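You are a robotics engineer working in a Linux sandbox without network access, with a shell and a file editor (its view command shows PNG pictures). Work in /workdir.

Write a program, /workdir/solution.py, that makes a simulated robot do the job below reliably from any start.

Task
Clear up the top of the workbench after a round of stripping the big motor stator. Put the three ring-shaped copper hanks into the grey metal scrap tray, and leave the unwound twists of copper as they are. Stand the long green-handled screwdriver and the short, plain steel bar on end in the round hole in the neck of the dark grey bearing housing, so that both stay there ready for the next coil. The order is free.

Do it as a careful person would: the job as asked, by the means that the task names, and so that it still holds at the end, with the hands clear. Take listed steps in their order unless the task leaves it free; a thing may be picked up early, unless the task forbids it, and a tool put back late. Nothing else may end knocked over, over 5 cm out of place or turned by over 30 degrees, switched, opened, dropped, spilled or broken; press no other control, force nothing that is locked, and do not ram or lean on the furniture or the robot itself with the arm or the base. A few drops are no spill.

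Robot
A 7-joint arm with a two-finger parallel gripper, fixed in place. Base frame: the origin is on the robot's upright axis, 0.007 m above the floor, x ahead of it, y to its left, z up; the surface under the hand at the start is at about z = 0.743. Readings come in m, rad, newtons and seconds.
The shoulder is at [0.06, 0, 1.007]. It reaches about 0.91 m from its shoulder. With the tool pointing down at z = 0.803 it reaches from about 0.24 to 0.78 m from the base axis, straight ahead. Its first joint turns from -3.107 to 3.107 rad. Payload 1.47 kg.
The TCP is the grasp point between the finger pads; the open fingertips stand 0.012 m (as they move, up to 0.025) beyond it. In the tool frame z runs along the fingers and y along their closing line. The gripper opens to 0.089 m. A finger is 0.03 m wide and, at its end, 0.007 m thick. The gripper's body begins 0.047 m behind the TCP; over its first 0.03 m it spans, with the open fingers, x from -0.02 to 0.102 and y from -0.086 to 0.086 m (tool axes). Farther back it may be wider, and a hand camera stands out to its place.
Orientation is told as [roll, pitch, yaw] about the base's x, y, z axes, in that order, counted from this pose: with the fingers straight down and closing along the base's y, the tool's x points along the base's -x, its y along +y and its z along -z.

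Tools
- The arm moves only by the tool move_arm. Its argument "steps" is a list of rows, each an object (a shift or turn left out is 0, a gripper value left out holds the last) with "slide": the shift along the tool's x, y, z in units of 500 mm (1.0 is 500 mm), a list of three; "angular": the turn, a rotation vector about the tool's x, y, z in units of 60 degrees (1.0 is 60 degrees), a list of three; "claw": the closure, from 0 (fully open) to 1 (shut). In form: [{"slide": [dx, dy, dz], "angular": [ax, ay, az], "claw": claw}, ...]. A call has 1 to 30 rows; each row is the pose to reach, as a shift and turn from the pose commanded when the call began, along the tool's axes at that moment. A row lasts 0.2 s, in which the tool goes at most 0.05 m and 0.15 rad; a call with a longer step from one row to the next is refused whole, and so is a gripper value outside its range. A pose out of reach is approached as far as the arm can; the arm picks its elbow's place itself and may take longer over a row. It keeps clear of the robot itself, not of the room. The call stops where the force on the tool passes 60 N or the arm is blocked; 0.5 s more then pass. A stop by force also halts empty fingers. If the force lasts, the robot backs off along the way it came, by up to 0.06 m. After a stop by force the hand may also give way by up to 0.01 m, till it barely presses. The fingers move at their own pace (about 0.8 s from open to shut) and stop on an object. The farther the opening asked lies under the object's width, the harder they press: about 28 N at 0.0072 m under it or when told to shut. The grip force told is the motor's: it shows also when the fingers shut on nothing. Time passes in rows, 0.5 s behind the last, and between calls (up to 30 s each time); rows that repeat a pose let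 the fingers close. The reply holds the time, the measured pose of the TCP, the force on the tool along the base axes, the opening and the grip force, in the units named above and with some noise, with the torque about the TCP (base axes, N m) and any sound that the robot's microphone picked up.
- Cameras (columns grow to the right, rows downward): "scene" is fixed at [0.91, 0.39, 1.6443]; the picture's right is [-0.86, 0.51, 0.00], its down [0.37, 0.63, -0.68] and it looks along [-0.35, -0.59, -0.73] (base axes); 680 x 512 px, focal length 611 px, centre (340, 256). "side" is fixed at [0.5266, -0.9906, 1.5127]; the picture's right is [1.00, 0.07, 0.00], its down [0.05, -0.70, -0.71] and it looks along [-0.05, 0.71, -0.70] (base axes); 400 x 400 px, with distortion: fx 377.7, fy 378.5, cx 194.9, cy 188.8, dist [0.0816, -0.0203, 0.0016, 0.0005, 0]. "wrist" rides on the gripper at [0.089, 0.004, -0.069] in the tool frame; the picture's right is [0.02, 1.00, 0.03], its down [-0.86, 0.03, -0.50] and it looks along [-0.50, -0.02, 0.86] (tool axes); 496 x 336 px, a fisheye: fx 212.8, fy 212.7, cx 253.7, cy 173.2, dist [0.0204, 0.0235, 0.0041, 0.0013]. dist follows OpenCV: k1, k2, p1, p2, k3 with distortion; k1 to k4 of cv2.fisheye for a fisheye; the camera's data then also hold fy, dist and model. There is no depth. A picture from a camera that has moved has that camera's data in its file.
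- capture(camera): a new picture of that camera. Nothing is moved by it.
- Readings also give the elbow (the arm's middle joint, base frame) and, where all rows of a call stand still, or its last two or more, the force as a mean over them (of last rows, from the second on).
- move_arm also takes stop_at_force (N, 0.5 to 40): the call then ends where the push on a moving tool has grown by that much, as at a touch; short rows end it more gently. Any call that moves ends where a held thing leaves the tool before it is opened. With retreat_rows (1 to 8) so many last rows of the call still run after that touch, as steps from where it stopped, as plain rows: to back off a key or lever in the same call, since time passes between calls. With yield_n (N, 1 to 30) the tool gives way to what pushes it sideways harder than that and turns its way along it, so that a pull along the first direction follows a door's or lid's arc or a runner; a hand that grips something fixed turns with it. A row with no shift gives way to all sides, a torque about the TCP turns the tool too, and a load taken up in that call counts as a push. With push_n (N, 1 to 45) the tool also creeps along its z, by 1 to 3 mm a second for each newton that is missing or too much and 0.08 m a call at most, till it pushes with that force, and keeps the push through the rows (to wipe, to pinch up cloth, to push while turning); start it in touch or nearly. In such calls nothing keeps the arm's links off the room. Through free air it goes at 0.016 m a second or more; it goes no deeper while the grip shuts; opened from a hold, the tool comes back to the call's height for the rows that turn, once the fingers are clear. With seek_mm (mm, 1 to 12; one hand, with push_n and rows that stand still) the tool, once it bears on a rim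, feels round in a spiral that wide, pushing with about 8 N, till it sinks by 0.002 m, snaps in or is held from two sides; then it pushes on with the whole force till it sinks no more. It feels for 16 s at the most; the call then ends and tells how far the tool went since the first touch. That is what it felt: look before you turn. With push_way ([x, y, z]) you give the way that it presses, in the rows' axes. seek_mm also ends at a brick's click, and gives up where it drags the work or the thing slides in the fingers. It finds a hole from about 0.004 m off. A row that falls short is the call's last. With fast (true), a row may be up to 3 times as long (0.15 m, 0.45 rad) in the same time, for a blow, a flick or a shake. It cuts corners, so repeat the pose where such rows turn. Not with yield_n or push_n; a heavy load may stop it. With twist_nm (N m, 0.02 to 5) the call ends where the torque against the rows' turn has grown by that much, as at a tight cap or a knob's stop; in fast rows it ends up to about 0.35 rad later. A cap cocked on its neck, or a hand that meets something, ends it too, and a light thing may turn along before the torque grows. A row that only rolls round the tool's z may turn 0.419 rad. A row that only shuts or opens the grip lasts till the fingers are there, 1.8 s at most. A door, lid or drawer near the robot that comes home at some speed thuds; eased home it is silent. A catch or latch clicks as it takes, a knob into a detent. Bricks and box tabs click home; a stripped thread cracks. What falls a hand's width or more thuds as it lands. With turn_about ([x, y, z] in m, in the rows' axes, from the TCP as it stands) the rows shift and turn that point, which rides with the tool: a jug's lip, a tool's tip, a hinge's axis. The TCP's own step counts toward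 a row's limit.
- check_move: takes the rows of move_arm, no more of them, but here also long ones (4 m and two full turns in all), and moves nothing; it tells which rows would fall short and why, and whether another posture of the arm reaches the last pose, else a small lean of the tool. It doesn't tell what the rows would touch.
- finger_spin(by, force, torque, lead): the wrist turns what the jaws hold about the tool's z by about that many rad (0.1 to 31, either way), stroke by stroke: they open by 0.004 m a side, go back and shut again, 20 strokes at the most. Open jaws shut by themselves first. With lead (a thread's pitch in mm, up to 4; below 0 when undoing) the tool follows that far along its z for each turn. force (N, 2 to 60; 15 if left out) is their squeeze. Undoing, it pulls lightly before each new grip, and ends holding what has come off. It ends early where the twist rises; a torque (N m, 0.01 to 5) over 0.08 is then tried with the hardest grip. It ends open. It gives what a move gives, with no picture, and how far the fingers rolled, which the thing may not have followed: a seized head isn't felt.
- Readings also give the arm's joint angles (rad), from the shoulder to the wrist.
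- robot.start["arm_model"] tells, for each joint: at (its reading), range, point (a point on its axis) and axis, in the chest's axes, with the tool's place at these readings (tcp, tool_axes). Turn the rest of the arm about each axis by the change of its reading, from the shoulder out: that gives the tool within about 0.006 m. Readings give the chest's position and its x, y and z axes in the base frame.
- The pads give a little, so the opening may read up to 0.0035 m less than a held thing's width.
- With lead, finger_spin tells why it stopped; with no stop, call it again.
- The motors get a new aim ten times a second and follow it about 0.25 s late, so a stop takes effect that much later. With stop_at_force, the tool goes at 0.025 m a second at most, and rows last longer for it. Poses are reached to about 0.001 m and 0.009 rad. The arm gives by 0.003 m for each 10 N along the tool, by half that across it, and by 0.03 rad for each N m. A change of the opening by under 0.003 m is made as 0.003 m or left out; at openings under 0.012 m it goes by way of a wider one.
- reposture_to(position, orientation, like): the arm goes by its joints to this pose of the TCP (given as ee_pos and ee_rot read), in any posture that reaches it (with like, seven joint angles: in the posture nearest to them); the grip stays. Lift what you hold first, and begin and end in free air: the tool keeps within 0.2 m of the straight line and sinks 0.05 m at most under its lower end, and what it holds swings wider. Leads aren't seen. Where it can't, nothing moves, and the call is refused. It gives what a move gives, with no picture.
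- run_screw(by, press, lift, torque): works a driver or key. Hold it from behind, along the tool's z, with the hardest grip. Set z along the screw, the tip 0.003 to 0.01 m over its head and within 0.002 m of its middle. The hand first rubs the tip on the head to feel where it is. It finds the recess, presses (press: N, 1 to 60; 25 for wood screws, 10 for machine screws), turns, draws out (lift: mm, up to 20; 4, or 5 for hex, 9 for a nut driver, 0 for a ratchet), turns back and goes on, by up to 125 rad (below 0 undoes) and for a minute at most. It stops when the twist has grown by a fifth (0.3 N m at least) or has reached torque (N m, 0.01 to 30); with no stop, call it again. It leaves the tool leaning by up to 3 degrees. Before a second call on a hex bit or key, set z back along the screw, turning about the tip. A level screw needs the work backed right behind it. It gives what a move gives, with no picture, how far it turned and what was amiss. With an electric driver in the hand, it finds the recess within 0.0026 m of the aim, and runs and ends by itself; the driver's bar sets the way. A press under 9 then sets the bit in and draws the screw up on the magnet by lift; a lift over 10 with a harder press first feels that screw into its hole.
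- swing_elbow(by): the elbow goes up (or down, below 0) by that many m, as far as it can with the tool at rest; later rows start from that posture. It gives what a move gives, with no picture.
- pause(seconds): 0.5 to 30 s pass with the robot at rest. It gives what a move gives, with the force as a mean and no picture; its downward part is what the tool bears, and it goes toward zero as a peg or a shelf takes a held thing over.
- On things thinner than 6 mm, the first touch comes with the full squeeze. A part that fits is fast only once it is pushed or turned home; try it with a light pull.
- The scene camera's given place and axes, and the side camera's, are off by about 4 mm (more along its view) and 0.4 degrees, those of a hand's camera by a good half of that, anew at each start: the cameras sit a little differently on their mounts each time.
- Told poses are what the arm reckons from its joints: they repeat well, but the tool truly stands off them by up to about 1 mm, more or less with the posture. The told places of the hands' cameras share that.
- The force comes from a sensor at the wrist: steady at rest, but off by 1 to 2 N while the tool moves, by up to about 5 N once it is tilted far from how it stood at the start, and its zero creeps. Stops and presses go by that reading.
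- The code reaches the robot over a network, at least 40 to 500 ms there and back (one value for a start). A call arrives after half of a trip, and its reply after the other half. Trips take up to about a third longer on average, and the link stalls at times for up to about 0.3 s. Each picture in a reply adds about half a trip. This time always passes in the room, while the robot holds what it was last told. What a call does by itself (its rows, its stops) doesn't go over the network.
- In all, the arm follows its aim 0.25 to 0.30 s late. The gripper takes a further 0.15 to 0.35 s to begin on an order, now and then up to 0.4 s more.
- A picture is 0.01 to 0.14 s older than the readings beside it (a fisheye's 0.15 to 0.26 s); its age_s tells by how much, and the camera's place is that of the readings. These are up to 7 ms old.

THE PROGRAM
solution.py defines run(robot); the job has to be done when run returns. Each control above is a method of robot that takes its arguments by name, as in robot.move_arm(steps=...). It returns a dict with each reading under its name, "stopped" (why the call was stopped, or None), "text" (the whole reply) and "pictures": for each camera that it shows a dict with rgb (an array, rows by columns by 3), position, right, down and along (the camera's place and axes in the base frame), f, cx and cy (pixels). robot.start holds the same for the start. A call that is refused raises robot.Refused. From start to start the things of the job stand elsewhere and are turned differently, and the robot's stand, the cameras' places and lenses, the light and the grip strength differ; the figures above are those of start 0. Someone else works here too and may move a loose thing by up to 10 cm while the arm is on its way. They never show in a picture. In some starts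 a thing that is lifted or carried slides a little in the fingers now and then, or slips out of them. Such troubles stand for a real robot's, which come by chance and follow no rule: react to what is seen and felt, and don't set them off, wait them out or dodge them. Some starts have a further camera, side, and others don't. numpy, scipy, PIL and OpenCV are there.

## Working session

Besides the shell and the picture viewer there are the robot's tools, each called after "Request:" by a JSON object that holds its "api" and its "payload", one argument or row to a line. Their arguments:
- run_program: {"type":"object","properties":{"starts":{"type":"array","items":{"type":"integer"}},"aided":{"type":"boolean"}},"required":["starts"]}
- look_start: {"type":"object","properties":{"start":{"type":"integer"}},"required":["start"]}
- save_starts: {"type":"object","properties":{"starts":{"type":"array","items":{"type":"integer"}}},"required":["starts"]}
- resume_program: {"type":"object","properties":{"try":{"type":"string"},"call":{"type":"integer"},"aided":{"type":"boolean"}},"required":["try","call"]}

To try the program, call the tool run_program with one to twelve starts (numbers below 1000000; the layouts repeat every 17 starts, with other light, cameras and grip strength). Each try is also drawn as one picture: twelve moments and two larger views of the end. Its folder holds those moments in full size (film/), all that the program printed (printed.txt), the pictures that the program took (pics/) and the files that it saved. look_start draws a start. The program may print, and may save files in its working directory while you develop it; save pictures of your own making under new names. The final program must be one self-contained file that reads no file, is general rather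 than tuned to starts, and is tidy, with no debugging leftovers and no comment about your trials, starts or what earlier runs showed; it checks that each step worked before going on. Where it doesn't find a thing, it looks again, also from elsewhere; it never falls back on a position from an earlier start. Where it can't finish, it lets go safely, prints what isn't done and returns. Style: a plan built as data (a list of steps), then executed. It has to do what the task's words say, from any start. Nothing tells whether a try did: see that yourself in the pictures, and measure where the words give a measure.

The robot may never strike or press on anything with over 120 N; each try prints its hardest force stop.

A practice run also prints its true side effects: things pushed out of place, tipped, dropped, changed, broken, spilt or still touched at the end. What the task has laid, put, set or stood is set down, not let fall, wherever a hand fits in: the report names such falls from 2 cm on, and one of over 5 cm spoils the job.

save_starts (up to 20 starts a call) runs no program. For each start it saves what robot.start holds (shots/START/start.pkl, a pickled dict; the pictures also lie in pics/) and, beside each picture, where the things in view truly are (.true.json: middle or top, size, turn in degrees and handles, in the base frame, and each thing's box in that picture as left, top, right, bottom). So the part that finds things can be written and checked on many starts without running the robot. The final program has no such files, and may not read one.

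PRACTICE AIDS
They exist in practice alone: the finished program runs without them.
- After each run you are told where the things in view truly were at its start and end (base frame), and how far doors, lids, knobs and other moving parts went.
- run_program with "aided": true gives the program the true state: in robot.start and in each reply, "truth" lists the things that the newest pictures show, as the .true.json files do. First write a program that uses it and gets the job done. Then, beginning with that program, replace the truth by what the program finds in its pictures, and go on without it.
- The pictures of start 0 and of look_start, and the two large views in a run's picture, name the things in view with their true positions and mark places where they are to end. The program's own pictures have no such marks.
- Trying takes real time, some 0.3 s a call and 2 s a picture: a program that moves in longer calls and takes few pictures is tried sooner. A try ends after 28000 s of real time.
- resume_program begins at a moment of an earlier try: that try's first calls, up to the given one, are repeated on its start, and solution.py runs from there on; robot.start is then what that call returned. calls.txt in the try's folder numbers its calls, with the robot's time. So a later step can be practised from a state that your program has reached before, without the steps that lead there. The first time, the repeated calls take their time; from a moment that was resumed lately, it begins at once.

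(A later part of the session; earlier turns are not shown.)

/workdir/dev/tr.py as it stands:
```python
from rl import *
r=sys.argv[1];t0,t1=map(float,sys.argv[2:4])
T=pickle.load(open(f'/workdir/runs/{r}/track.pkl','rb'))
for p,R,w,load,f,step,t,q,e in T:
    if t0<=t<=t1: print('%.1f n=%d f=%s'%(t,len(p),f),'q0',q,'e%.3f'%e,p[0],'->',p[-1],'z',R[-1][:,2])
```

```bash
cd /workdir/dev; cat m0_head.py m1_kin.py m2_body.py m3_arm.py m4_cam.py m7_world.py; cat dbg.py f3.py build.sh lg.sh
```

```text
"""Clear the workbench: copper hanks into the scrap tray, screwdriver and bar into the housing's bore."""
from contextlib import suppress
from dataclasses import dataclass, field, replace
from itertools import product
from typing import Callable

import cv2
import numpy as np
from scipy.interpolate import interp1d
from scipy.ndimage import grey_closing
from scipy.spatial import cKDTree
from scipy.spatial.transform import Rotation, Slerp

UP = np.array([0.0, 0.0, 1.0])


# ---------------------------------------------------------------- geometry

def unit(v):
    return v / np.maximum(np.linalg.norm(v, axis=-1, keepdims=True), 1e-9)


def turn(rotvec):
    return Rotation.from_rotvec(rotvec).as_matrix()


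def heading(angle):
    return np.stack([np.cos(angle), np.sin(angle), np.zeros_like(angle)], axis=-1)


def bearing(v):
    return np.arctan2(v[..., 1], v[..., 0])


def angle_between(rot_a, rot_b):
    return Rotation.from_matrix(rot_a.T @ rot_b).magnitude()


def wrap(angle):
    return (angle + np.pi) % (2 * np.pi) - np.pi


# ---------------------------------------------------------------- arm

TOOL_AT_ZERO = np.diag([-1.0, 1.0, -1.0])
FULL_OPENING = 0.0889


class Kinematics:
    """Forward and inverse kinematics for many postures at once."""

    def __init__(self, start):
        model, chest, axes = start["arm_model"], np.array(start["chest position"]), np.array(start["chest axes"])
        self.axis = unit(np.array(model["axis"]) @ axes)
        self.point = np.array(model["point"]) @ axes + chest
        self.tcp = np.array(model["tcp"]) @ axes + chest
        self.tool = (np.array(model["tool_axes"]) @ axes).T
        self.at = np.array(model["at"])
        self.low, self.high = np.array(model["range"]).T
        self.shoulder = self.point[0]

    def forward(self, q):
        """Tool positions, tool rotations, joint points and joint axes."""
        rot, shift = np.tile(np.eye(3), (len(q), 1, 1)), np.zeros((len(q), 3))
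        points, axes = [], []
        for j in range(7):
            points.append(rot @ self.point[j] + shift)
            axes.append(rot @ self.axis[j])
            rot = rot @ turn(np.outer(q[:, j] - self.at[j], self.axis[j]))
            shift = points[j] - rot @ self.point[j]
        return rot @ self.tcp + shift, rot @ self.tool, np.stack(points, 1), np.stack(axes, 1)

    def solve(self, pos, rot, seed=None):
        """Postures for the poses, elbow up unless seeded, and which of them reach."""
        if seed is None:
            seed = np.tile([0.0, 0.4, 0.0, 1.7, 0.0, 1.2, 0.0], (len(pos), 1))
            seed[:, 0] = bearing(pos - 0.25 * rot[:, :, 2] - self.shoulder)
            local = self.forward(seed)[1].transpose(0, 2, 1) @ rot
            seed[:, 6] = np.arctan2(local[:, 1, 0] - local[:, 0, 1], local[:, 0, 0] + local[:, 1, 1])
        q = np.array(np.broadcast_to(seed, (len(pos), 7)))
        freedom = np.array([1, 1, 0.1, 1, 1, 1, 1])
        for _ in range(20):
            now_pos, now_rot, points, axes = self.forward(q)
            error = np.hstack([pos - now_pos, 0.3 * Rotation.from_matrix(rot @ now_rot.transpose(0, 2, 1)).as_rotvec()])
            jac = np.concatenate([np.cross(axes, now_pos[:, None] - points), 0.3 * axes], axis=2) * freedom[:, None]
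            step = (jac @ np.linalg.solve(jac.transpose(0, 2, 1) @ jac + 1e-4 * np.eye(6), error[..., None]))[..., 0]
            q += freedom * step / np.maximum(1, np.abs(step).max(1, keepdims=True) / 0.3)
            q[:, 6] = wrap(q[:, 6])
            q[:, :6] = np.clip(q[:, :6], self.low[:6], self.high[:6])
        return q, (np.linalg.norm(error, axis=1) < 0.001) & (np.minimum(q - self.low, self.high - q).min(1) > 0.12)


def fingertip(width):
    """How far the fingertips stand beyond the TCP at an opening."""
    return np.sqrt(0.055 ** 2 - (width / 2 - 0.009) ** 2) - 0.030


def hand_spheres(width):
    """Rows of (x, y, z, radius) in the tool frame that enclose the gripper and its camera."""
    half, tip = width / 2, fingertip(width)
    side = [(x, half + r - 0.002, tip - back, r) for x in (-0.01, 0, 0.01)
            for back, r in ((0.005, 0.006), (0.016, 0.008), (0.030, 0.010), (0.045, 0.012))]
    side += [(0, half + 0.018, -0.034, 0.017), (0, 0.036 + 0.78 * half, -0.044, 0.017), (0, 0.045, -0.062, 0.018)]
    side += [(0.004, 0.024, z, 0.033) for z in (-0.075, -0.105, -0.135)] + [(0.089, 0.012, -0.086, 0.024)]
    middle = [(-0.040, 0, -0.102, 0.027), (0.058, 0, -0.112, 0.018)]
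    middle += [(0, 0, z, 0.047) for z in (-0.165, -0.205, -0.245, -0.28)]
    return np.vstack([side, np.array(side) * [1, -1, 1, 1], middle])


def jaw_spheres(width):
    """The room between the fingers, where nothing but the thing to be taken may be."""
    return np.array([(0, y, z, 0.012) for y in np.linspace(-0.3, 0.3, 5) * width for z in (0.012, -0.008, -0.028)])


def placed(spheres, pos, rot):
    """Spheres of a moving frame in the base frame, for one pose or for many."""
    centres = spheres[:, :3] @ np.swapaxes(rot, -1, -2) + pos[..., None, :]
    return np.concatenate([centres, np.broadcast_to(spheres[:, 3:], centres.shape[:-1] + (1,))], axis=-1)


class Trouble(Exception):
    """A step went otherwise than planned."""


class NoWay(Trouble):
    """No safe pose or route was found."""


class Missing(Trouble):
    """A thing wasn't found lying anywhere."""


class Arm:
    """Moves the tool and keeps track of its commanded pose and of its grip."""

    def __init__(self, robot):
        self.robot, self.kinematics = robot, Kinematics(robot.start)
        self.reading = robot.start
        self.pos, self.rot = self.measured()
        self.least_width = None

    @property
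    def gripping(self):
        return self.least_width is not None

    @property
    def joints(self):
        return np.array(self.reading["joint angles"])

    @property
    def width(self):
        return self.reading["width"]

    def measured(self):
        rot = Rotation.from_euler("xyz", self.reading["ee_rot"]).as_matrix() @ TOOL_AT_ZERO
        return np.array(self.reading["ee_pos"]), rot

    def note(self, reading):
        """Take in a reply; returns whether the tool has reached its commanded pose."""
        self.reading = reading
        pos, rot = self.measured()
        off, askew = np.linalg.norm(pos - self.pos), angle_between(rot, self.rot)
        if reading["stopped"] or off > 0.006 or not self.gripping:
            self.pos = pos
        if askew > 0.025:
            self.rot = rot
        if self.gripping and self.width < self.least_width:
            self.least_width = None
            raise Trouble("it has left the fingers")
        return off < 0.01 and askew < 0.04

    def follow(self, positions, rotations, force=None):
        """Go through the poses, a row each. With a force, stop at a touch and tell whether there was one."""
        guard = {"stop_at_force": force} if force else {}
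        for first in range(0, len(positions), 30):
            poses = list(zip(positions[first:first + 30], rotations[first:first + 30]))
            rows = [{"slide": ((pos - self.pos) @ self.rot / 0.5).tolist(),
                     "angular": (Rotation.from_matrix(self.rot.T @ rot).as_rotvec() / np.radians(60)).tolist()}
                    for pos, rot in poses]
            reading = self.robot.move_arm(steps=rows, **guard)
            self.pos, self.rot = poses[-1]
            reached = self.note(reading)
            if reading["stopped"] and force:
                return True
            if reading["stopped"]:
                raise Trouble(reading["stopped"])
            if not reached:
                raise NoWay("the arm fell short of its pose")
        return False

    def shift(self, way, pace=0.015, force=None):
        """Go straight by pace metres a row."""
        count = int(np.linalg.norm(way) / pace) + 1
        return self.follow(np.linspace(self.pos, self.pos + way, count + 1)[1:], [self.rot] * count, force)

    def lower(self, depth, beyond, force, up=UP):
        """Sink to a surface expected at a depth, slowly over the last stretch; returns how much higher it stopped."""
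        level = self.pos @ up - depth
        if not self.shift(-up * max(depth - 0.008, 0), 0.004, force):
            self.shift(up * (level - beyond - self.pos @ up), 0.0015, force)
        return self.pos @ up - level

    def pivot(self, point, rotvec, force):
        """Turn slowly about a point until something is touched."""
        turns = turn(np.linspace(np.zeros(3), rotvec, int(np.linalg.norm(rotvec) / 0.012) + 2)[1:])
        return self.follow(point + turns @ (self.pos - point), turns @ self.rot, force)

    def glide(self, postures, pos, rot):
        """Follow the tool's track along a row of postures, easing in and out, and end exactly at a pose."""
        track, turns = self.kinematics.forward(postures)[:2]
        share = np.linspace(0, 1, len(postures))[:, None]
        track = track + (1 - share) * (self.pos - track[0]) + share * (pos - track[-1])
        first, last = Rotation.from_matrix([self.rot @ turns[0].T, rot @ turns[-1].T]).as_rotvec()
        turns = Rotation.from_matrix(turn((1 - share) * first + share * last) @ turns)
        pace, turning = (0.025, 0.09) if self.gripping else (0.04, 0.13)
        rows = np.maximum(np.linalg.norm(np.diff(track, axis=0), axis=1) / pace,
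                          (turns[1:] * turns[:-1].inv()).magnitude() / turning)
        clock = np.cumsum(np.r_[0, rows + 1e-6])
        count = int(clock[-1]) + 4
        speed = np.minimum(np.minimum(np.arange(1, count + 1), np.arange(count, 0, -1)), 4)
        times = np.cumsum(speed) / speed.sum() * clock[-1]
        self.follow(interp1d(clock, track, axis=0)(times), Slerp(clock, turns)(times).as_matrix())

    def raise_elbow(self):
        self.note(self.robot.swing_elbow(by=0.2))

    def open_to(self, width):
        self.least_width = None
        self.note(self.robot.move_arm(steps=[{"claw": 1 - width / FULL_OPENING}] * 2))

    def picture(self, camera):
        self.note(self.robot.pause(seconds=0.5))
        return self.robot.capture(camera=camera)["pictures"][camera]


# ---------------------------------------------------------------- pictures

class View:
    """One picture as log brightness, redness and yellowness, with its camera's geometry."""

    def __init__(self, picture, hidden_by):
        self.position = np.array(picture["position"])
        self.axes = np.array([picture["right"], picture["down"], picture["along"]])
        self.focal = np.array([picture["f"], picture.get("fy", picture["f"])])
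        self.centre = np.array([picture["cx"], picture["cy"]]) - 0.5
        self.dist = list(picture.get("dist", [0.0] * 5))
        self.fisheye = picture.get("model") == "fisheye"
        rgb = np.asarray(picture["rgb"], np.float32)
        red, green, blue = np.moveaxis(np.log(cv2.GaussianBlur(rgb, (0, 0), 0.6) + 12), 2, 0)
        self.image = np.dstack([(red + green + blue) / 3, red - green, green - blue])
        self.hide(hidden_by)

    def hide(self, spheres):
        """Blank what lies behind the spheres."""
        hidden = np.zeros(self.image.shape[:2], np.uint8)
        for *point, radius in spheres:
            distance = np.linalg.norm(point - self.position)
            if distance > 2 * radius:
                size = self.focal[0] * np.arcsin(radius / distance) * 1.15 + 2
                cv2.circle(hidden, [int(c) for c in self.project(np.array(point))], int(size), 1, -1)
        self.image[hidden > 0] = np.nan

    def project(self, points):
        x, y, z = np.moveaxis((points - self.position) @ self.axes.T, -1, 0)
        off = np.hypot(x, y) + 1e-9
        angle = np.arctan2(off, z)
        if self.fisheye:
            scale, limit = angle * np.polyval([*self.dist[::-1], 1], angle ** 2) / off, 1.12
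        else:
            depth = np.maximum(z, 1e-3)
            scale, limit = np.polyval([self.dist[1], self.dist[0], 1], (off / depth) ** 2) / depth, 0.8
        pixels = np.stack([x * scale, y * scale], axis=-1) * self.focal + self.centre
        return np.where((angle < limit)[..., None], pixels, -9999.0)

    def sample(self, points):
        """The three channels at a two-dimensional array of points, NaN where they aren't seen."""
        return cv2.remap(self.image, self.project(points).astype(np.float32), None, cv2.INTER_LINEAR,
                         borderValue=(np.nan,) * 3)


def grid(middle, half, step):
    """A level square of points; columns run along x and rows along y."""
    ticks = np.arange(-half, half + step / 2, step)
    x, y = np.meshgrid(ticks, ticks)
    return middle + np.dstack([x, y, np.zeros_like(x)])


# ---------------------------------------------------------------- what is known of the bench

ROUGH_BENCH_HEIGHT = 0.75
TALLEST_CLUTTER = 0.45
SECTORS = 120


class World:
    """The things found so far, and how far out from the shoulder the bench has been seen to be clear."""

    def __init__(self, shoulder):
        self.shoulder, self.top, self.middle = shoulder, ROUGH_BENCH_HEIGHT, None
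        self.things, self.standing = [], {}
        self.clear_to = np.full(SECTORS, 0.45)
        self.column = beads(np.linspace(shoulder - 0.3 * UP, shoulder, 8), 0.09)

    def all(self, shape):
        return [thing for thing in self.things if thing.shape is shape]

    def one(self, shape):
        if not self.all(shape):
            raise Trouble(f"the {shape.name} hasn't been found")
        return self.all(shape)[0]

    def forget(self, things):
        self.things = [thing for thing in self.things if thing not in things]

    def enter(self, thing):
        self.forget([old for old in self.all(thing.shape) if thing.shape is not HANK or old.distance(thing.pos) < 0.03])
        self.things.append(thing)
        if thing.shape is not LEVER:
            inner = replace(thing, size=thing.size * 0.75) if thing.shape is TRAY else thing
            sector, radius = self.polar(inner.spheres)
            for step in (-1, 0, 1):
                np.maximum.at(self.clear_to, (sector + step) % SECTORS, radius)
            self.clear_to = grey_closing(self.clear_to, 9, mode="wrap")

    def in_tray(self, thing):
        return any((np.abs((thing.spheres[:, :3] - tray.pos) @ tray.rot)[:, :2] < TRAY_HALF * tray.size).all()
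                   for tray in self.all(TRAY))

    def lean_of(self, rod):
        """The level direction in which a rod leans out of the bore; zero if it isn't there."""
        bore = self.one(HOUSING).pos
        return unit((self.standing.get(rod, bore[None])[:, :3].mean(0) - bore) * [1, 1, 0])

    def polar(self, spheres):
        offset = spheres[..., :2] - self.shoulder[:2]
        sector = np.round(bearing(offset) * SECTORS / (2 * np.pi)).astype(int) % SECTORS
        return sector, np.linalg.norm(offset, axis=-1) + spheres[..., 3]

    def heights(self, spheres):
        return spheres[..., 2] - spheres[..., 3] - self.top

    def trespass(self, spheres):
        """How far each set of spheres pokes into the clutter behind the things of the job."""
        sector, radius = self.polar(spheres)
        return np.minimum(radius - self.clear_to[sector], TALLEST_CLUTTER - self.heights(spheres)).max(-1)

    def gap(self, spheres, but=None):
        """The least distance from each set of spheres to the known things, up to 0.05 m."""
        solids = np.vstack([self.column, *self.standing.values()] + [t.spheres for t in self.things if t is not but])
        gaps = np.full(spheres.shape[:-1], 0.05)
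        for radius in np.unique(solids[:, 3]):
            centres, reach = solids[solids[:, 3] == radius, :3], radius + 0.1
            near = ((spheres[..., :3] > centres.min(0) - reach) & (spheres[..., :3] < centres.max(0) + reach)).all(-1)
            distance = cKDTree(centres).query(spheres[near][:, :3], distance_upper_bound=reach)[0]
            gaps[near] = np.minimum(gaps[near], distance - radius - spheres[near][:, 3])
        return gaps.min(-1)



# ---- development logging (not part of the final program)
import pickle, time, functools
np.set_printoptions(precision=3, suppress=True, linewidth=200)
LOG = open('log.txt', 'w'); PICS = []; G = {}
def log(*a): print('%6.1f %5.1f' % (G['job'].arm.reading['time_s'] if 'job' in G else 0, time.process_time()), *a, file=LOG, flush=True)
def brief(x):
    if isinstance(x, Thing): return '<%s %s %.0f %s %.2f>' % (x.shape.name, x.pos, np.degrees(x.yaw), x.size, x.score) + ('' if x.up[2] == 1 else str(x.up))
    if isinstance(x, Shape): return x.name
    if isinstance(x, (list, tuple)): return '[' + ' '.join(map(brief, x[:4])) + ']'
    if isinstance(x, np.ndarray): return str(x) if x.size < 8 else '..'
    if isinstance(x, (float, np.floating)): return '%.4f' % x
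    if isinstance(x, (int, bool, str, np.bool_, np.integer)) or x is None: return str(x)
    return '.'
def traced(cls, *names):
    for name in names:
        def make(f, name=name):
            @functools.wraps(f)
            def g(self, *a, **k):
                try: r = f(self, *a, **k)
                except Exception as e: log(name, brief(a), 'RAISED', repr(e)); raise
                log(name, brief(a), '->', brief(r), *(['tip', self.tip, self.arm.reading['ft_force']] if cls is Probe else [])); return r
            return g
        setattr(cls, name, make(getattr(cls, name)))
traced(Job, 'sightings', 'confirm', 'take', 'put_back', 'next_hank'); traced(Probe, 'sound', 'sidle'); traced(Arm, 'lower', 'pivot', 'raise_elbow')
_init = Job.__init__
def _i(self, robot): _init(self, robot); G['job'] = self
Job.__init__ = _i
_travel = Job.travel
def _t(self, pos, rot, posture):
    _travel(self, pos, rot, posture); log('travel', pos, 'z', rot[:, 2], 'q', posture, 'dq %.2f' % np.abs(posture - self.arm.joints).max())
Job.travel = _t
_open = Arm.open_to
def _o(self, w): _open(self, w); log('open_to', w, self.width, self.reading['ft_force'], self.reading.get('sound') or '')
Arm.open_to = _o
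_pic = Arm.picture
def _p(self, camera):
    p = _pic(self, camera); j = G['job']; truth = G.get('truth') or []
    PICS.append(dict(cam=camera, pic=p, o={x: self.reading[x] for x in ('ee_pos', 'ee_rot', 'width')}, load=j.load, truth=truth, top=j.world.top, step=G.get('step'),
                     things=[(t.shape.name, t.pos, t.yaw, t.size) for t in j.world.things]))
    log('PICTURE', len(PICS) - 1, camera); return p
Arm.picture = _p
_follow = Arm.follow
TRACK = []
def _f(self, positions, rotations, force=None):
    j = G['job']; TRACK.append((np.array(positions), np.array(rotations), self.width, j.load, force, G.get('step'), self.reading['time_s'], self.joints, angle_between(self.measured()[1], self.rot)))
    if FAULT and self.gripping and G.get('carrying') and RND.random() < FAULT.get(j.held.shape.name, 0) and G.setdefault('faults', 0) < FAULT.get('max', 3) and G.get('faulted') != G['step']:
        n = int(RND.uniform(*FAULT['range']) * len(positions)) + 1
        if 'wall' in FAULT:
            tray = j.world.one(TRAY); mid = np.array([p - R @ j.grasp.rot.T @ j.grasp.pos for p, R in zip(positions, rotations)])
            d = (np.abs((mid - tray.pos) @ tray.rot)[:, :2] - TRAY_HALF * tray.size).max(1); want = RND.uniform(*FAULT['wall'])
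            n = int(np.argmax(d < want + 0.012)) + 1 if (d < want + 0.012).any() else 0
        if n:
            _follow(self, positions[:n], rotations[:n]); G['faults'] += 1; G['faulted'] = G['step']
            log('!! INJECTED', n, len(positions), self.pos, *(['%.3f' % d[n - 1]] if 'wall' in FAULT else [])); self.open_to(0.07); self.open_to(0); raise Trouble('injected slip')
    try: return _follow(self, positions, rotations, force)
    except NoWay: log('!! SHORT', positions[-1], self.measured()[0], self.joints, self.reading['text'][:400].replace('\n', ' | ')); raise
Arm.follow = _f
_carry = Job.carry
def _c(self, goals):
    G['carrying'] = True
    try: _carry(self, goals)
    finally: G['carrying'] = False
Job.carry = _c
FAULT = {}; RND = np.random.default_rng()
_sr = standing_rod
def standing_rod(shape, *a):
    r = _sr(shape, *a); d = unit(r[1][-1, :3] - r[1][0, :3]); log('standing', shape.name, '%.2f' % r[0], 'way %.0f lean %.0f' % (np.degrees(bearing(d)), np.degrees(np.arccos(d[2])))); return r
_ex = execute
def execute(job, step, *a):
    G['step'] = step.aim; log('==== STEP', step.aim); r = _ex(job, step, *a); log('==== END', r); return r
_run = run
def run(robot):
    class Spy:
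        def __getattr__(s, n): return getattr(robot, n)
        def capture(s, **k):
            o = robot.capture(**k); G['truth'] = o.get('truth'); return o
        def move_arm(s, **k):
            o = robot.move_arm(**k)
            if o.get('sound') or (o['stopped'] and 'as was asked' not in o['stopped']): log('!!', o.get('sound'), o['stopped'])
            return o
    spy = Spy()
    if not robot.start.get('pictures'):
        print('resumed', list(robot.start))
        spy.start = dict(robot.start); spy.start.update(robot.pause(seconds=1))
        spy.start['pictures'] = {c: robot.capture(camera=c)['pictures'][c] for c in ('scene', 'wrist')}
    try: _run(spy)
    finally: pickle.dump(TRACK, open('track.pkl', 'wb')); pickle.dump(PICS, open('log.pkl', 'wb')); print('t=%.0f pics=%d cpu=%.0f top=%.4f' % (G['job'].arm.reading['time_s'], len(PICS), time.process_time(), G['job'].world.top))
FAULT = {'screwdriver': 1, 'steel bar': 1, 'range': (0.1, 0.8)}
PLAN = PLAN[:7] + PLAN[10:12] + PLAN[13:]
cd /workdir/dev
cat m0_head.py m1_kin.py m2_body.py m3_arm.py m4_cam.py m5_shapes.py m6_find.py m7_world.py m8_plan.py m8b_probe.py m9_job.py m9z_run.py "$@" > ../solution.py
python -m pyflakes ../solution.py 2>/dev/null; python -m py_compile ../solution.py
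# usage: lg.sh run 'from regex' 'to regex' [extra grep -v]
sed -n "/$2/,/$3/p" /workdir/runs/$1/log.txt | sed -E 's/ +0\.7[3-6][0-9]? *\] (-?[0-9]+ \[)/] \1/g; s/  +/ /g' | grep -v -E "${4:-xxxx}" | cut -c1-${W:-210}
```

```bash
cd /workdir/dev; cat m5_shapes.py m6_find.py; ls ../runs | tail -12
```

```text
# ---------------------------------------------------------------- the things

HANKS = 3
HANK_AXES, HANK_WALL, HANK_HEIGHT = np.array([0.059, 0.036]), 0.018, 0.022
BAR_LENGTH, BAR_RADIUS = 0.18, 0.0054
DRIVER_LENGTH, SHAFT_RADIUS, HANDLE_RADIUS, COLLAR_X = 0.324, 0.004, 0.015, -0.028
BORE_RADIUS, NECK_RADIUS, RIM_HEIGHT, LEDGE_HEIGHT = 0.021, 0.027, 0.072, 0.0155
TRAY_HALF, TRAY_HEIGHT = np.array([0.167, 0.122]), 0.051

BRIGHTER, REDDER, YELLOWER = np.eye(3)


def oval(a, b, z, count):
    """Points of an ellipse and their outward normals."""
    ring = heading(np.arange(count) * 2 * np.pi / count)
    return ring * [a, b, 0] + z * UP, unit(ring * [b, a, 0])


def stroke(start, end, count):
    """Points of a straight edge and the normals to its right."""
    return np.linspace(start, end, count), np.tile(unit(np.cross(np.subtract(end, start), UP)), (count, 1))


def flanks(x0, x1, radius, z0, z1, count):
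    """Both long edges of a round piece that lies along x."""
    edges = stroke([x0, -radius, z0], [x1, -radius, z1], count), stroke([x1, radius, z1], [x0, radius, z0], count)
    return [np.vstack(part) for part in zip(*edges)]


def tip_edge(x, radius, z, count):
    """The end of a round piece; it faces along x for a positive radius."""
    return stroke([x, -radius / 2, z], [x, radius / 2, z], count)


def frame_edges(half, z, count):
    corners = np.array([[1, -1, 0], [1, 1, 0], [-1, 1, 0], [-1, -1, 0]]) * [*half, 0] + z * UP
    sides = [stroke(0.97 * a + 0.03 * b, 0.03 * a + 0.97 * b, count) for a, b in zip(corners, np.roll(corners, -1, 0))]
    return [np.vstack(part) for part in zip(*sides)]


def beads(points, radius):
    return np.column_stack([points, np.full(len(points), radius)])


class Shape:
    """How a kind of thing looks from above and what room it takes.

    An edge is (points, normals, contrast): the contrast weighs the channels' difference from inside to outside.
    """

    def __init__(self, name, edges, body, period, stretch, needed, grain=0.004):
        self.name, self.period, self.stretch = name, period, np.array(stretch)
        self.needed, self.grain = needed, grain
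        self.points = np.vstack([edge[0] for edge in edges])
        self.normals = np.vstack([edge[1] for edge in edges])
        self.contrast = np.vstack([np.tile(edge[2], (len(edge[0]), 1)) for edge in edges])
        self.body = np.vstack(body)


def ring_shape(axes, stretch):
    edges = [(*oval(*(axes + HANK_WALL / 2), HANK_HEIGHT / 2, 48), 7 * REDDER),
             (*oval(*(axes - HANK_WALL / 2), HANK_HEIGHT / 2, 40), -7 * REDDER)]
    return Shape("hank", edges, [beads(oval(*axes, HANK_HEIGHT / 2, 28)[0], 0.011)], np.pi, stretch, 0.55)


HANK = ring_shape(HANK_AXES, (0.06, 0.06))
BAR = Shape(
    "steel bar",
    [(*flanks(-0.087, 0.087, BAR_RADIUS, BAR_RADIUS, BAR_RADIUS, 30), -14 * REDDER),
     (*tip_edge(BAR_LENGTH / 2, BAR_RADIUS, BAR_RADIUS, 8), -14 * REDDER),
     (*tip_edge(-BAR_LENGTH / 2, -BAR_RADIUS, BAR_RADIUS, 8), -14 * REDDER)],
    [beads(np.linspace([-0.085, 0, BAR_RADIUS], [0.085, 0, BAR_RADIUS], 18), BAR_RADIUS)], np.pi, (0.03, 0), 0.75)
DRIVER = Shape(
    "screwdriver",
    [(*flanks(-0.145, -0.075, HANDLE_RADIUS, 0.016, 0.014, 14), -4 * REDDER),
     (*flanks(-0.060, -0.033, 0.012, 0.014, 0.013, 6), -4 * REDDER),
     (*tip_edge(-DRIVER_LENGTH / 2, -HANDLE_RADIUS, 0.017, 6), -4 * REDDER),
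     (*tip_edge(COLLAR_X, HANDLE_RADIUS, 0.015, 6), -4 * REDDER),
     (*flanks(-0.02, 0.13, SHAFT_RADIUS, 0.012, 0.006, 20), -14 * REDDER),
     (*tip_edge(DRIVER_LENGTH / 2, SHAFT_RADIUS, 0.005, 4), -14 * REDDER)],
    [beads(np.linspace([-0.148, 0, 0.017], [-0.042, 0, 0.014], 10), HANDLE_RADIUS),
     beads(np.linspace([-0.025, 0, 0.013], [0.157, 0, 0.006], 19), 0.005)], 2 * np.pi, (0.03, 0), 0.65)
HOUSING = Shape(
    "bearing housing",
    [(*oval(BORE_RADIUS, BORE_RADIUS, RIM_HEIGHT, 40), -2 * BRIGHTER),
     (*oval(0.0435, 0.0435, 0.055, 40), 4 * BRIGHTER),
     (*oval(0.068, 0.068, 0.006, 30), -14 * REDDER)],
    [beads(oval(0.024, 0.024, z, 24)[0], 0.003) for z in (0.069, 0.06)]
    + [beads(oval(0.036, 0.036, z, 18)[0], 0.013) for z in (0.044, 0.025)]
    + [beads(oval(0.072, 0.072, 0.006, 30)[0], 0.012)], 0, (0, 0), 0.45)
TRAY = Shape(
    "scrap tray",
    [(*frame_edges(TRAY_HALF + 0.001, TRAY_HEIGHT, 30), -9 * (REDDER + YELLOWER)),
     (*frame_edges(TRAY_HALF - 0.002, TRAY_HEIGHT, 15), -4 * BRIGHTER)],
    [beads(frame_edges(TRAY_HALF, z, 36)[0], 0.005) for z in (0.046, 0.033, 0.02, 0.007)], np.pi, (0.12, 0.12), 0.5, 0.01)
LEVER = Shape(
    "press lever",
    [(*flanks(-0.07, 0.07, 0.009, 0.172, 0.140, 24), 5 * REDDER),
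     (*tip_edge(0.0735, 0.009, 0.139, 8), 5 * REDDER),
     (*tip_edge(-0.0735, -0.009, 0.173, 8), 5 * REDDER)],
    [beads(np.linspace([-0.26, 0, 0.215], [0.082, 0, 0.137], 36), 0.015)]
    + [beads(np.linspace([x, 0.04, 0.03], [x, 0.04, 0.22], 6), 0.05) for x in (-0.19, -0.26)],
    2 * np.pi, (0.04, 0), 0.72)


VIEW_DISTANCE = {HANK: 0.24, BAR: 0.24, DRIVER: 0.27, HOUSING: 0.25, TRAY: 0.33, LEVER: 0.24}


@dataclass(frozen=True)
class Handling:
    """The opening to take a thing with and the widths of a good grip on it.

    A rod also has a length and a streak (from, to, radius, contrast) that shows when it stands, measured from its foot.
    """
    opening: float
    widths: tuple
    length: float = 0.0
    streak: tuple = ()


HANDLING = {
    HANK: Handling(0.054, (0.012, 0.04)),
    BAR: Handling(0.034, (0.007, 0.014), BAR_LENGTH, (0.105, 0.17, BAR_RADIUS, -10 * REDDER - 4 * BRIGHTER)),
    DRIVER: Handling(0.034, (0.005, 0.011), DRIVER_LENGTH, (0.2, 0.3, HANDLE_RADIUS, -4 * REDDER)),
}


@dataclass(frozen=True, eq=False)
class Thing:
    """A shape at a place: the middle of its underside, its turn and its size against the usual one."""
    shape: Shape
    pos: np.ndarray
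    yaw: float
    size: np.ndarray = field(default_factory=lambda: np.ones(2))
    score: float = 0.0
    tilt: np.ndarray = field(default_factory=lambda: np.eye(3))

    @property
    def rot(self):
        return self.tilt @ turn(self.yaw * UP)

    @property
    def up(self):
        return self.tilt @ UP

    @property
    def body(self):
        return self.shape.body * [*self.size, 1, 1]

    @property
    def spheres(self):
        return placed(self.body, self.pos, self.rot)

    def distance(self, point):
        return np.linalg.norm((point - self.pos)[:2])

    def seen_in(self, view):
        """The share of its outline that a view takes in."""
        return np.isfinite(view.sample((self.shape.points @ self.rot.T + self.pos)[None])[..., 0]).mean()


# ---------------------------------------------------------------- finding things

def agreement(thing, view, poses, reach):
    """How well the view bears out the thing's edges at each pose (x, y, yaw, length scale, width scale)."""
    shape, rot = thing.shape, (thing.tilt @ turn(np.outer(poses[:, 2], UP))).transpose(0, 2, 1)
    scale = np.column_stack([poses[:, 3:], np.ones(len(poses))])[:, None]
    points = (shape.points * scale) @ rot + np.column_stack([poses[:, :2], np.full(len(poses), thing.pos[2])])[:, None]
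    across = reach * shape.normals @ rot
    votes = np.tanh(((view.sample(points - across) - view.sample(points + across)) * shape.contrast).sum(2))
    return np.nan_to_num(votes).mean(1)


def fit(guess, view):
    """The thing near a guess that agrees best with the view, by line searches from coarse to fine."""
    shape, pose = guess.shape, np.array([*guess.pos[:2], guess.yaw, *guess.size])
    length, width = np.abs(shape.points[:, :2]).max(0)
    along, across = np.pad(guess.rot.T[:2, :2], ((0, 0), (0, 3)))
    spin, longer, wider = np.diag([0, 0, 1 / length, 1 / length, 1 / width])[2:]
    pairs = zip(((across, spin), (along, longer), (across, wider)), (shape.period, *shape.stretch))
    moves = [across, along] + [spin] * bool(shape.period)
    moves += [(shift + sign * change) / 2 for (shift, change), free in pairs if free for sign in (1, -1)]
    for span, reach in (3 * shape.grain, shape.grain), (2 * shape.grain, 0.003), (shape.grain, 0.002), (0.003, 0.002):
        for move in moves:
            poses = pose + np.outer(np.linspace(-span, span, 17), move)
            poses[:, 3:] = np.clip(poses[:, 3:], 1 - shape.stretch, 1 + shape.stretch)
            scores = agreement(guess, view, poses, reach) - 1e-4 * np.abs(np.arange(17) - 8)
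            weights = np.exp((scores - scores.max()) / 0.004) * (np.abs(np.arange(17) - scores.argmax()) <= 3)
            pose = np.average(poses, 0, weights)
    score = agreement(guess, view, pose[None], 0.003)[0]
    return replace(guess, pos=np.array([*pose[:2], guess.pos[2]]), yaw=pose[2], size=pose[3:], score=score)


def guesses(shape, view, middle, half, count, step=0.004):
    """Likely places of a shape, from a vote of its edges over a square of the bench."""
    margin = int(np.linalg.norm(shape.points[:, :2], axis=1).max() / step) + 4
    cells = 2 * int(half / step) + 1
    plane = grid(middle, (cells // 2 + margin) * step, step)
    levels = np.round(shape.points[:, 2] / 0.006) * 0.006
    blur = shape.grain / step
    turns = np.arange(0, max(shape.period, 0.01), 1.3 * blur / margin)
    votes, slopes, maps = np.zeros((len(turns), cells, cells), np.float32), {}, {}
    for point, normal, contrast, level in zip(shape.points, shape.normals, shape.contrast, levels):
        kind = (level, *contrast)
        if kind not in slopes:
            image = view.sample(plane + level * UP) @ contrast.astype(np.float32)
            slopes[kind] = [cv2.GaussianBlur(np.nan_to_num(d) * blur, (0, 0), 0.6 * blur) for d in np.gradient(image)]
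        for vote, yaw in zip(votes, turns):
            sector = round((bearing(normal) + yaw) / (np.pi / 8)) % 16
            if (kind, sector) not in maps:
                (cos, sin, _), (dy, dx) = heading(sector * np.pi / 8).astype(np.float32), slopes[kind]
                maps[kind, sector] = np.tanh(-2 * (dx * cos + dy * sin) - 0.5 * abs(dy * cos - dx * sin))
            spot = complex(*point[:2]) * np.exp(1j * yaw) / step
            column, row = margin + round(spot.real), margin + round(spot.imag)
            vote += maps[kind, sector][row:row + cells, column:column + cells]
    best, found = votes.max(0) / len(levels), []
    while len(found) < count and best.max() > 0.4 * shape.needed:
        row, column = np.unravel_index(best.argmax(), best.shape)
        found.append(Thing(shape, plane[margin + row, margin + column], turns[votes[:, row, column].argmax()]))
        cv2.circle(best, (int(column), int(row)), int(0.03 / step), 0, -1)
    return found


def distinct(things):
    """The surest first, without those that repeat a surer one."""
    kept = []
    for thing in sorted(things, key=lambda thing: -thing.score):
        if all(thing.distance(other.pos) > 0.03 for other in kept):
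            kept.append(thing)
    return kept


def detect(shape, view, middle, half):
    """What may be things of a shape in a square round the middle."""
    return distinct(fit(guess, view) for guess in guesses(shape, view, middle, half, 6))


def propped_hanks(view, middle):
    """Hanks that lie on something or lean against it, and so look larger or narrower from above."""
    return [replace(ring, shape=HANK, size=ring.size * squash, score=ring.score - 0.1) for squash in ([1, 1], [1, 0.6])
            for ring in detect(ring_shape(HANK_AXES * squash, (0.2, 0.3)), view, middle + HANK_HEIGHT * UP, 0.1)
            if ring.score - 0.1 > HANK.needed]


def tube_votes(view, points, tangents, radius, contrast):
    """How well a view bears out either flank of a round tube through the points; NaN where it isn't seen."""
    sideways = unit(np.cross(tangents, points - view.position))
    return np.tanh([(view.sample(points + 0.5 * radius * side) - view.sample(points + (radius + 0.004) * side)) @ contrast
                    for side in (sideways, -sideways)])


def hank_in_space(guess, views):
    """A propped hank with its height and tilt, from views of several sides."""
    random, (line, normals) = np.random.default_rng(0), oval(*HANK_AXES, HANK_HEIGHT / 2, 32)
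    poses = np.r_[guess.pos, 0, 0, 0, 1][None]
    for spread in np.geomspace(0.025, 0.0007, 16):
        poses = random.choice(poses, 1500) + spread * random.normal(size=(1500, 7)) * [0.5, 0.5, 1, 25, 25, 8, 4]
        poses[:, 6] = np.clip(poses[:, 6], 0.93, 1.07)
        rot = (turn(poses[:, 3:6]) @ guess.rot).transpose(0, 2, 1)
        points, tangents = poses[:, None, :3] + poses[:, None, 6:] * line @ rot, np.cross(UP, normals) @ rot
        scores = np.nan_to_num([tube_votes(view, points, tangents, HANK_WALL / 2, 7 * REDDER) for view in views])
        poses = poses[np.argsort(-scores.mean((0, 1, 3)))[:25]]
    best = poses.mean(0)
    return replace(guess, pos=best[:3], tilt=turn(best[3:6]), size=np.full(2, best[6]))


def main_cluster(hanks):
    """Those of some would-be hanks that lie together where the evidence is strongest."""
    clusters = [[other for other in hanks if other.distance(hank.pos) < 0.25] for hank in hanks]
    return max(clusters, key=lambda cluster: sum(hank.score - 0.4 for hank in cluster), default=[])


def resting_poses(shape, bore, ways):
    """Feet and axes of rods as they may stand in the bore, one for each way that they pass its rim."""
    count, random = len(ways), np.random.default_rng(1)
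    at_rim = heading(ways) * random.uniform(0.013, 0.018, (count, 1)) + RIM_HEIGHT * UP
    if shape is DRIVER:
        feet = -heading(ways) * random.uniform(-0.004, 0.011, (count, 1))
    else:
        feet = heading(ways + random.normal(0, 1.5, count)) * 0.014 + LEDGE_HEIGHT * UP
    return bore + feet, unit(at_rim - feet)


def rod_spheres(shape, feet, axes):
    """The room that rods take when they stand on these feet along these axes."""
    along = HANDLING[shape].length / 2 - shape.body[:, 0]
    return np.vstack([np.column_stack([foot + np.outer(along, axis), shape.body[:, 3]]) for foot, axis in zip(feet, axes)])


def standing_rod(shape, view, bore):
    """Score and spheres of the rod that best explains a streak rising out of the bore, seen against the bench."""
    count, random, (start, end, radius, contrast) = 8000, np.random.default_rng(0), HANDLING[shape].streak
    feet, axes = resting_poses(shape, bore, random.uniform(0, 2 * np.pi, count))
    feet += random.normal(0, 0.0015, (count, 3))
    points = feet[:, None] + np.linspace(start, end, 16)[:, None] * axes[:, None]
    rays = points - view.position
    beside_housing = np.linalg.norm(view.position + rays * (bore - view.position)[2] / rays[..., 2:] - bore, axis=2) > 0.07
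    votes = np.where(beside_housing, tube_votes(view, points, axes[:, None], radius, contrast).min(0), np.nan)
    scores = np.nansum(votes, 1) / np.maximum(np.isfinite(votes).sum(1), 12)
    best = [scores.argmax()]
    return scores.max(), rod_spheres(shape, feet[best], axes[best])
027_start31
029_start19
029_start25
029_start26
029_start28
029_start30
029_start31
030_start24
030_start27
030_start32
030_start33
030_start34
```

```bash
cd /workdir/runs; for r in 030_*; do echo "== $r"; cat $r/printed.txt | head -20 | cut -c1-160; grep -E 'SHORT|standing s|INJECTED' $r/log.txt | cut -c1-600 | head -14; done
```

```text
== 030_start24
the screwdriver standing in the housing: injected slip
the screwdriver standing in the housing: it has left the fingers
the steel bar standing in the housing: it has left the fingers
the steel bar standing in the housing: injected slip
the steel bar standing in the housing: not seen
Not done: 3 of 3 hanks in the tray
t=420 pics=45 cpu=26 top=0.7539
  91.1  12.6 !! INJECTED 10 25 [0.382 0.135 0.93 ]
 215.7  17.5 standing screwdriver 1.00 way 92 lean 161
 281.4  20.4 !! INJECTED 22 29 [0.324 0.178 0.973]
 351.0  22.3 standing steel bar 0.71 way -9 lean 175
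 356.8  22.4 standing screwdriver 1.00 way 93 lean 162
 361.3  22.4 !! SHORT [0.116 0.181 0.99 ] [0.122 0.179 0.993] [ 1.925 -0.421  0.052  2.548 -0.515  1.873  2.349] time_s: 361.3 | ee_pos: [0.1222, 0.1793, 0.9929] | ee_rot: [0.365, 0.957, 3.021] | ft_force: [-0.3, 0.3, 0.1] | torque: [-0.02, -0.02, 0.0] | width: 0.0452 | gripper_force: 0.1 | joint angles: [1.925, -0.421, 0.052, 2.548, -0.515, 1.873, 2.349] | elbow: [0.082, -0.068, 1.2959] | out of reach, approached as far as the arm can: row 18 (row 18: the arm would meet the robot's body; short by 0.003 m and 0.017 rad) | joint
 365.2  22.5 standing steel bar 0.49 way 166 lean 178
 373.8  22.7 standing steel bar 0.33 way 16 lean 161
 387.7  24.4 !! SHORT [ 0.065 -0.204  0.885] [ 0.068 -0.192  0.978] [-0.915 -0.668 -0.799  2.475 -0.007  1.696  2.913] time_s: 387.7 | ee_pos: [0.0683, -0.1922, 0.9776] | ee_rot: [0.597, 0.345, -1.129] | ft_force: [-0.2, 0.5, 0.4] | torque: [-0.09, 0.0, -0.03] | width: 0.0452 | gripper_force: 0.1 | joint angles: [-0.915, -0.668, -0.799, 2.475, -0.007, 1.696, 2.913] | elbow: [-0.0631, 0.0981, 1.26] | out of reach, approached as far as the arm can: row 23 (row 23: the arm would meet the robot's body; short by 0.012 m and 0.035 rad) | j
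 417.2  25.6 standing steel bar 0.71 way -19 lean 174
== 030_start27
the screwdriver standing in the housing: injected slip
the steel bar standing in the housing: it has left the fingers
the steel bar standing in the housing: injected slip
Not done: 3 of 3 hanks in the tray
t=343 pics=33 cpu=22 top=0.7455
  98.6  14.4 !! INJECTED 21 28 [ 0.772 -0.     0.984]
 211.1  17.3 standing screwdriver 0.99 way 101 lean 159
 265.9  19.6 !! INJECTED 21 29 [0.71  0.044 0.93 ]
 332.3  21.2 standing steel bar 0.97 way -71 lean 179
 336.2  21.3 standing screwdriver 0.99 way 98 lean 160
 340.1  21.5 standing steel bar 0.96 way -71 lean 179
== 030_start32
the screwdriver standing in the housing: injected slip
the screwdriver standing in the housing: not seen
the screwdriver standing in the housing: not seen
the screwdriver standing in the housing: not seen
the screwdriver standing in the housing: not seen
the screwdriver standing in the housing: not seen
the steel bar standing in the housing: injected slip
the screwdriver standing in the housing: not seen
the screwdriver standing in the housing: not seen
the screwdriver standing in the housing: not seen
the screwdriver standing in the housing: not seen
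the screwdriver standing in the housing: not seen
the screwdriver standing in the housing: not seen
Not done: 3 of 3 hanks in the tray; the screwdriver standing in the housing
t=802 pics=130 cpu=83 top=0.7415
 119.0  13.0 !! INJECTED 20 27 [ 0.696 -0.105  0.999]
 186.2  20.2 standing screwdriver 0.17 way -105 lean 159
 191.2  20.3 standing screwdriver 0.16 way -41 lean 162
 198.1  20.5 standing screwdriver 0.14 way 165 lean 165
 238.8  26.7 standing screwdriver 0.22 way -109 lean 159
 243.3  26.8 standing screwdriver 0.16 way -45 lean 163
 248.5  26.9 standing screwdriver 0.19 way -29 lean 159
 289.6  33.5 standing screwdriver 0.22 way -109 lean 159
 294.1  33.6 standing screwdriver 0.18 way -46 lean 161
 299.3  33.7 standing screwdriver 0.16 way -29 lean 159
 340.4  40.4 standing screwdriver 0.21 way -109 lean 159
 345.1  40.5 standing screwdriver 0.16 way -51 lean 161
 350.4  40.6 standing screwdriver 0.15 way -9 lean 162
 391.4  46.9 standing screwdriver 0.22 way -109 lean 159
== 030_start33
the screwdriver standing in the housing: injected slip
the steel bar standing in the housing: injected slip
the steel bar standing in the housing: no free pose is in reach
the steel bar standing in the housing: no free pose is in reach
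the steel bar standing in the housing: no free pose is in reach
the steel bar standing in the housing: no free pose is in reach
the steel bar standing in the housing: no free pose is in reach
the steel bar standing in the housing: not seen
the steel bar standing in the housing: no free pose is in reach
the steel bar standing in the housing: no free pose is in reach
the steel bar standing in the housing: no free pose is in reach
the steel bar standing in the housing: no free pose is in reach
the steel bar standing in the housing: no free pose is in reach
Not done: 3 of 3 hanks in the tray; the steel bar standing in the housing
t=346 pics=47 cpu=26 top=0.7514
 103.7  13.3 !! INJECTED 7 30 [ 0.441 -0.486  0.93 ]
 194.6  14.8 standing screwdriver 1.00 way 28 lean 161
 228.6  16.1 !! INJECTED 12 28 [ 0.52  -0.363  0.902]
 290.2  22.1 standing screwdriver 0.76 way 26 lean 166
 295.3  22.2 standing steel bar 0.38 way -130 lean 155
 299.4  22.3 standing steel bar 0.37 way -63 lean 166
 304.5  22.4 standing steel bar 0.38 way -113 lean 156
== 030_start34
the screwdriver standing in the housing: injected slip
the steel bar standing in the housing: the arm fell short of its pose
the steel bar standing in the housing: injected slip
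the steel bar standing in the housing: no free pose is in reach
the steel bar standing in the housing: no free pose is in reach
the steel bar standing in the housing: no free pose is in reach
the steel bar standing in the housing: no free pose is in reach
the steel bar standing in the housing: not seen
Not done: 3 of 3 hanks in the tray
t=402 pics=43 cpu=26 top=0.7447
 106.9  12.5 !! INJECTED 20 33 [ 0.472 -0.411  0.972]
 199.5  14.4 standing screwdriver 0.91 way -59 lean 163
 225.6  16.6 !! SHORT [ 0.689 -0.393  0.78 ] [ 0.693 -0.397  0.801] [-0.74   1.239  0.543  0.689 -0.592  1.182 -2.567] time_s: 225.6 | ee_pos: [0.6928, -0.3974, 0.8006] | ee_rot: [0.018, -0.138, -0.948] | ft_force: [0.0, 0.6, 0.6] | torque: [-0.08, 0.0, -0.02] | width: 0.0337 | gripper_force: 0.1 | joint angles: [-0.74, 1.239, 0.543, 0.689, -0.592, 1.182, -2.567] | elbow: [0.2942, -0.1769, 1.06] | joints allow a turn about the tool's z of: [5.934, -0.524] | the forearm leant on something, up to 53 N | chest position: [-0.0007, 0.0013, 
 228.8  16.7 !! SHORT [ 0.39  -0.478  0.954] [ 0.39  -0.476  0.938] [-1.466  0.723  0.632  1.218 -0.11   1.545 -1.934] time_s: 228.8 | ee_pos: [0.3902, -0.4761, 0.938] | ee_rot: [-0.107, 0.358, -2.127] | ft_force: [0.5, 0.2, 0.3] | torque: [-0.05, 0.07, 0.0] | width: 0.0337 | gripper_force: 0.0 | joint angles: [-1.466, 0.723, 0.632, 1.218, -0.11, 1.545, -1.934] | elbow: [0.1139, -0.2209, 1.1991] | joints allow a turn about the tool's z of: [5.236, -1.396] | the forearm leant on something, up to 53 N | chest position: [0.0001, 0.0, 1.00
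 261.8  19.6 !! INJECTED 16 28 [ 0.536 -0.403  0.919]
 304.1  23.6 standing screwdriver 0.95 way -40 lean 160
 308.0  23.7 standing steel bar 0.38 way -148 lean 153
 318.2  23.9 standing steel bar 0.41 way 3 lean 155
 322.6  24.0 standing steel bar 0.20 way 66 lean 178
 390.5  25.4 standing steel bar 0.48 way -118 lean 156
 397.1  25.6 standing steel bar 0.93 way 159 lean 177
```

```bash
cd /workdir/dev; W=230 sh lg.sh 030_start34 'STEP the steel bar standing' 'INJECTED' 'sightings' | head -30; python tr.py 030_start34 200 230 | head -40; grep -l "leant" /workdir/runs/*/log.txt /workdir/runs/*/calls.txt 2>/dev/null | head
```

```text
 199.5 14.4 ==== STEP the steel bar standing in the housing
 204.0 14.6 travel [ 0.468 -0.408 0.954] z [-0.288 -0.202 -0.936] q [-0.651 0.452 -0.002 1.489 -0.352 1.328 2.191] dq 0.32
 205.1 14.6 PICTURE 20 wrist
 205.1 14.6 confirm [<bearing housing [ 0.417 -0.429] 0 [1. 1.] 0.85> . [[ 0.414 -0.43 1.043]]] -> <bearing housing [ 0.419 -0.431] 0 [1. 1.] 0.82>
 208.1 14.7 travel [ 0.675 -0.3 0.901] z [ 0.009 -0.365 -0.931] q [-0.352 0.703 -0.002 1.294 -0.403 1.038 1.599] dq 0.07
 209.2 14.7 PICTURE 21 wrist
 209.2 15.1 confirm [<steel bar [ 0.665 -0.357] 126 [1.012 1. ] 0.94> . [[ 0.663 -0.355 0.99 ]]] -> <steel bar [ 0.665 -0.358] 126 [1.015 1. ] 0.96>
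 212.7 16.6 open_to 0.034 0.0337 [0.5, 0.5, 0.0] 
 220.9 16.6 travel [ 0.69 -0.392 0.832] z [ 0.07 -0.097 -0.993] q [-0.543 1.142 -0. 0.687 -0.05 1.202 -2.726] dq 0.57
 222.0 16.6 PICTURE 22 wrist
 225.6 16.6 !! SHORT [ 0.689 -0.393 0.78 ] [ 0.693 -0.397 0.801] [-0.74 1.239 0.543 0.689 -0.592 1.182 -2.567] time_s: 225.6 | ee_pos: [0.6928, -0.3974, 0.8006] | ee_rot: [0.018, -0.138, -0.948] | ft_force: [0.0, 0.6, 0.6] | torqu
 225.6 16.6 lower [0.0600 0.0060 3 [0. 0. 1.]] RAISED NoWay('the arm fell short of its pose')
 225.6 16.6 take [<steel bar [ 0.665 -0.358] 126 [1.015 1. ] 0.96> .] RAISED NoWay('the arm fell short of its pose')
 228.8 16.7 !! SHORT [ 0.39 -0.478 0.954] [ 0.39 -0.476 0.938] [-1.466 0.723 0.632 1.218 -0.11 1.545 -1.934] time_s: 228.8 | ee_pos: [0.3902, -0.4761, 0.938] | ee_rot: [-0.107, 0.358, -2.127] | ft_force: [0.5, 0.2, 0.3] | torque: 
 228.8 16.7 confirm [<bearing housing [ 0.419 -0.431] 0 [1. 1.] 0.82> . [[ 0.42 -0.429 1.043]]] RAISED NoWay('the arm fell short of its pose')
 232.5 16.9 travel [ 0.485 -0.379 0.942] z [-0.45 -0.305 -0.84 ] q [-0.52 0.548 -0.002 1.411 -0.512 1.473 -2.585] dq 0.63
 233.6 16.9 PICTURE 23 wrist
 233.6 17.2 confirm [<bearing housing [ 0.419 -0.428] 0 [1. 1.] 0.83> . [[ 0.42 -0.429 1.043] [ 0.461 -0.294 0.999]]] -> <bearing housing [ 0.417 -0.432] 0 [1. 1.] 0.58>
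 238.0 17.3 travel [ 0.621 -0.395 0.901] z [ 0.22 0.287 -0.932] q [-0.735 0.899 0.002 0.929 0.376 1.36 -1.573] dq 0.66
 239.1 17.3 PICTURE 24 wrist
 239.1 17.7 confirm [<steel bar [ 0.665 -0.358] 126 [1.015 1. ] 0.96> . [[ 0.663 -0.356 0.99 ]]] -> <steel bar [ 0.661 -0.357] 126 [1.012 1. ] 0.96>
 242.3 19.4 open_to 0.034 0.0337 [0.0, 0.6, 0.5] 
 246.0 19.4 travel [ 0.686 -0.391 0.832] z [ 0.071 -0.097 -0.993] q [-0.545 1.099 -0. 0.765 -0.05 1.167 -2.729] dq 0.60
 247.1 19.4 PICTURE 25 wrist
 253.2 19.5 lower [0.0600 0.0060 3 [0. 0. 1.]] -> -0.0009
 255.7 19.5 open_to 0 0.0109 [0.3, 0.4, 0.3] 
 257.9 19.5 take [<steel bar [ 0.661 -0.357] 126 [1.012 1. ] 0.96> .] -> None
 261.8 19.6 !! INJECTED 16 28 [ 0.536 -0.403 0.919]
 304.1 23.6 ==== STEP the steel bar standing in the housing
 306.9 23.7 travel [ 0.422 -0.367 1.083] z [-0.057 -0.223 -0.973] q [-0.699 0.035 -0.001 1.704 -0.216 1.306 -1.69 ] dq 0.57
205.1 n=11 f=None q0 [-0.408  0.468 -0.318  1.494 -0.197  1.306  2.1  ] e0.016 [ 0.474 -0.402  0.953] -> [ 0.675 -0.3    0.901] z [ 0.009 -0.365 -0.931]
212.7 n=34 f=None q0 [-0.309  0.702 -0.073  1.292 -0.33   1.03   1.555] e0.017 [ 0.675 -0.302  0.902] -> [ 0.69  -0.392  0.832] z [ 0.07  -0.097 -0.993]
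222.0 n=14 f=3 q0 [-0.737  1.203  0.565  0.658 -0.581  1.269 -2.576] e0.019 [ 0.689 -0.393  0.828] -> [ 0.689 -0.393  0.78 ] z [ 0.07  -0.097 -0.993]
225.6 n=13 f=None q0 [-0.74   1.239  0.543  0.689 -0.592  1.182 -2.567] e0.000 [ 0.685 -0.399  0.806] -> [ 0.39  -0.478  0.954] z [ 0.118  0.331 -0.936]
228.8 n=14 f=None q0 [-1.466  0.723  0.632  1.218 -0.11   1.545 -1.934] e0.000 [ 0.392 -0.474  0.938] -> [ 0.485 -0.379  0.942] z [-0.45  -0.305 -0.84 ]
/workdir/runs/030_start34/log.txt
```

```bash
cd /workdir/runs/030_start34; ls; ls film; head -5 calls.txt; cat ../../dev/tr.py
```

```text
calls.txt
film
film.png
log.pkl
log.txt
pics
printed.txt
solution.py
track.pkl
00_0s.png
01_26s.png
02_44s.png
03_70s.png
04_89s.png
05_117s.png
06_140s.png
07_183s.png
08_221s.png
09_276s.png
10_327s.png
11_402s.png
1 2.6 s swing_elbow
2 7.6 s move_arm
3 8.7 s pause
4 8.8 s capture
5 11.4 s move_arm
from rl import *
r=sys.argv[1];t0,t1=map(float,sys.argv[2:4])
T=pickle.load(open(f'/workdir/runs/{r}/track.pkl','rb'))
for p,R,w,load,f,step,t,q,e in T:
    if t0<=t<=t1: print('%.1f n=%d f=%s'%(t,len(p),f),'q0',q,'e%.3f'%e,p[0],'->',p[-1],'z',R[-1][:,2])
```

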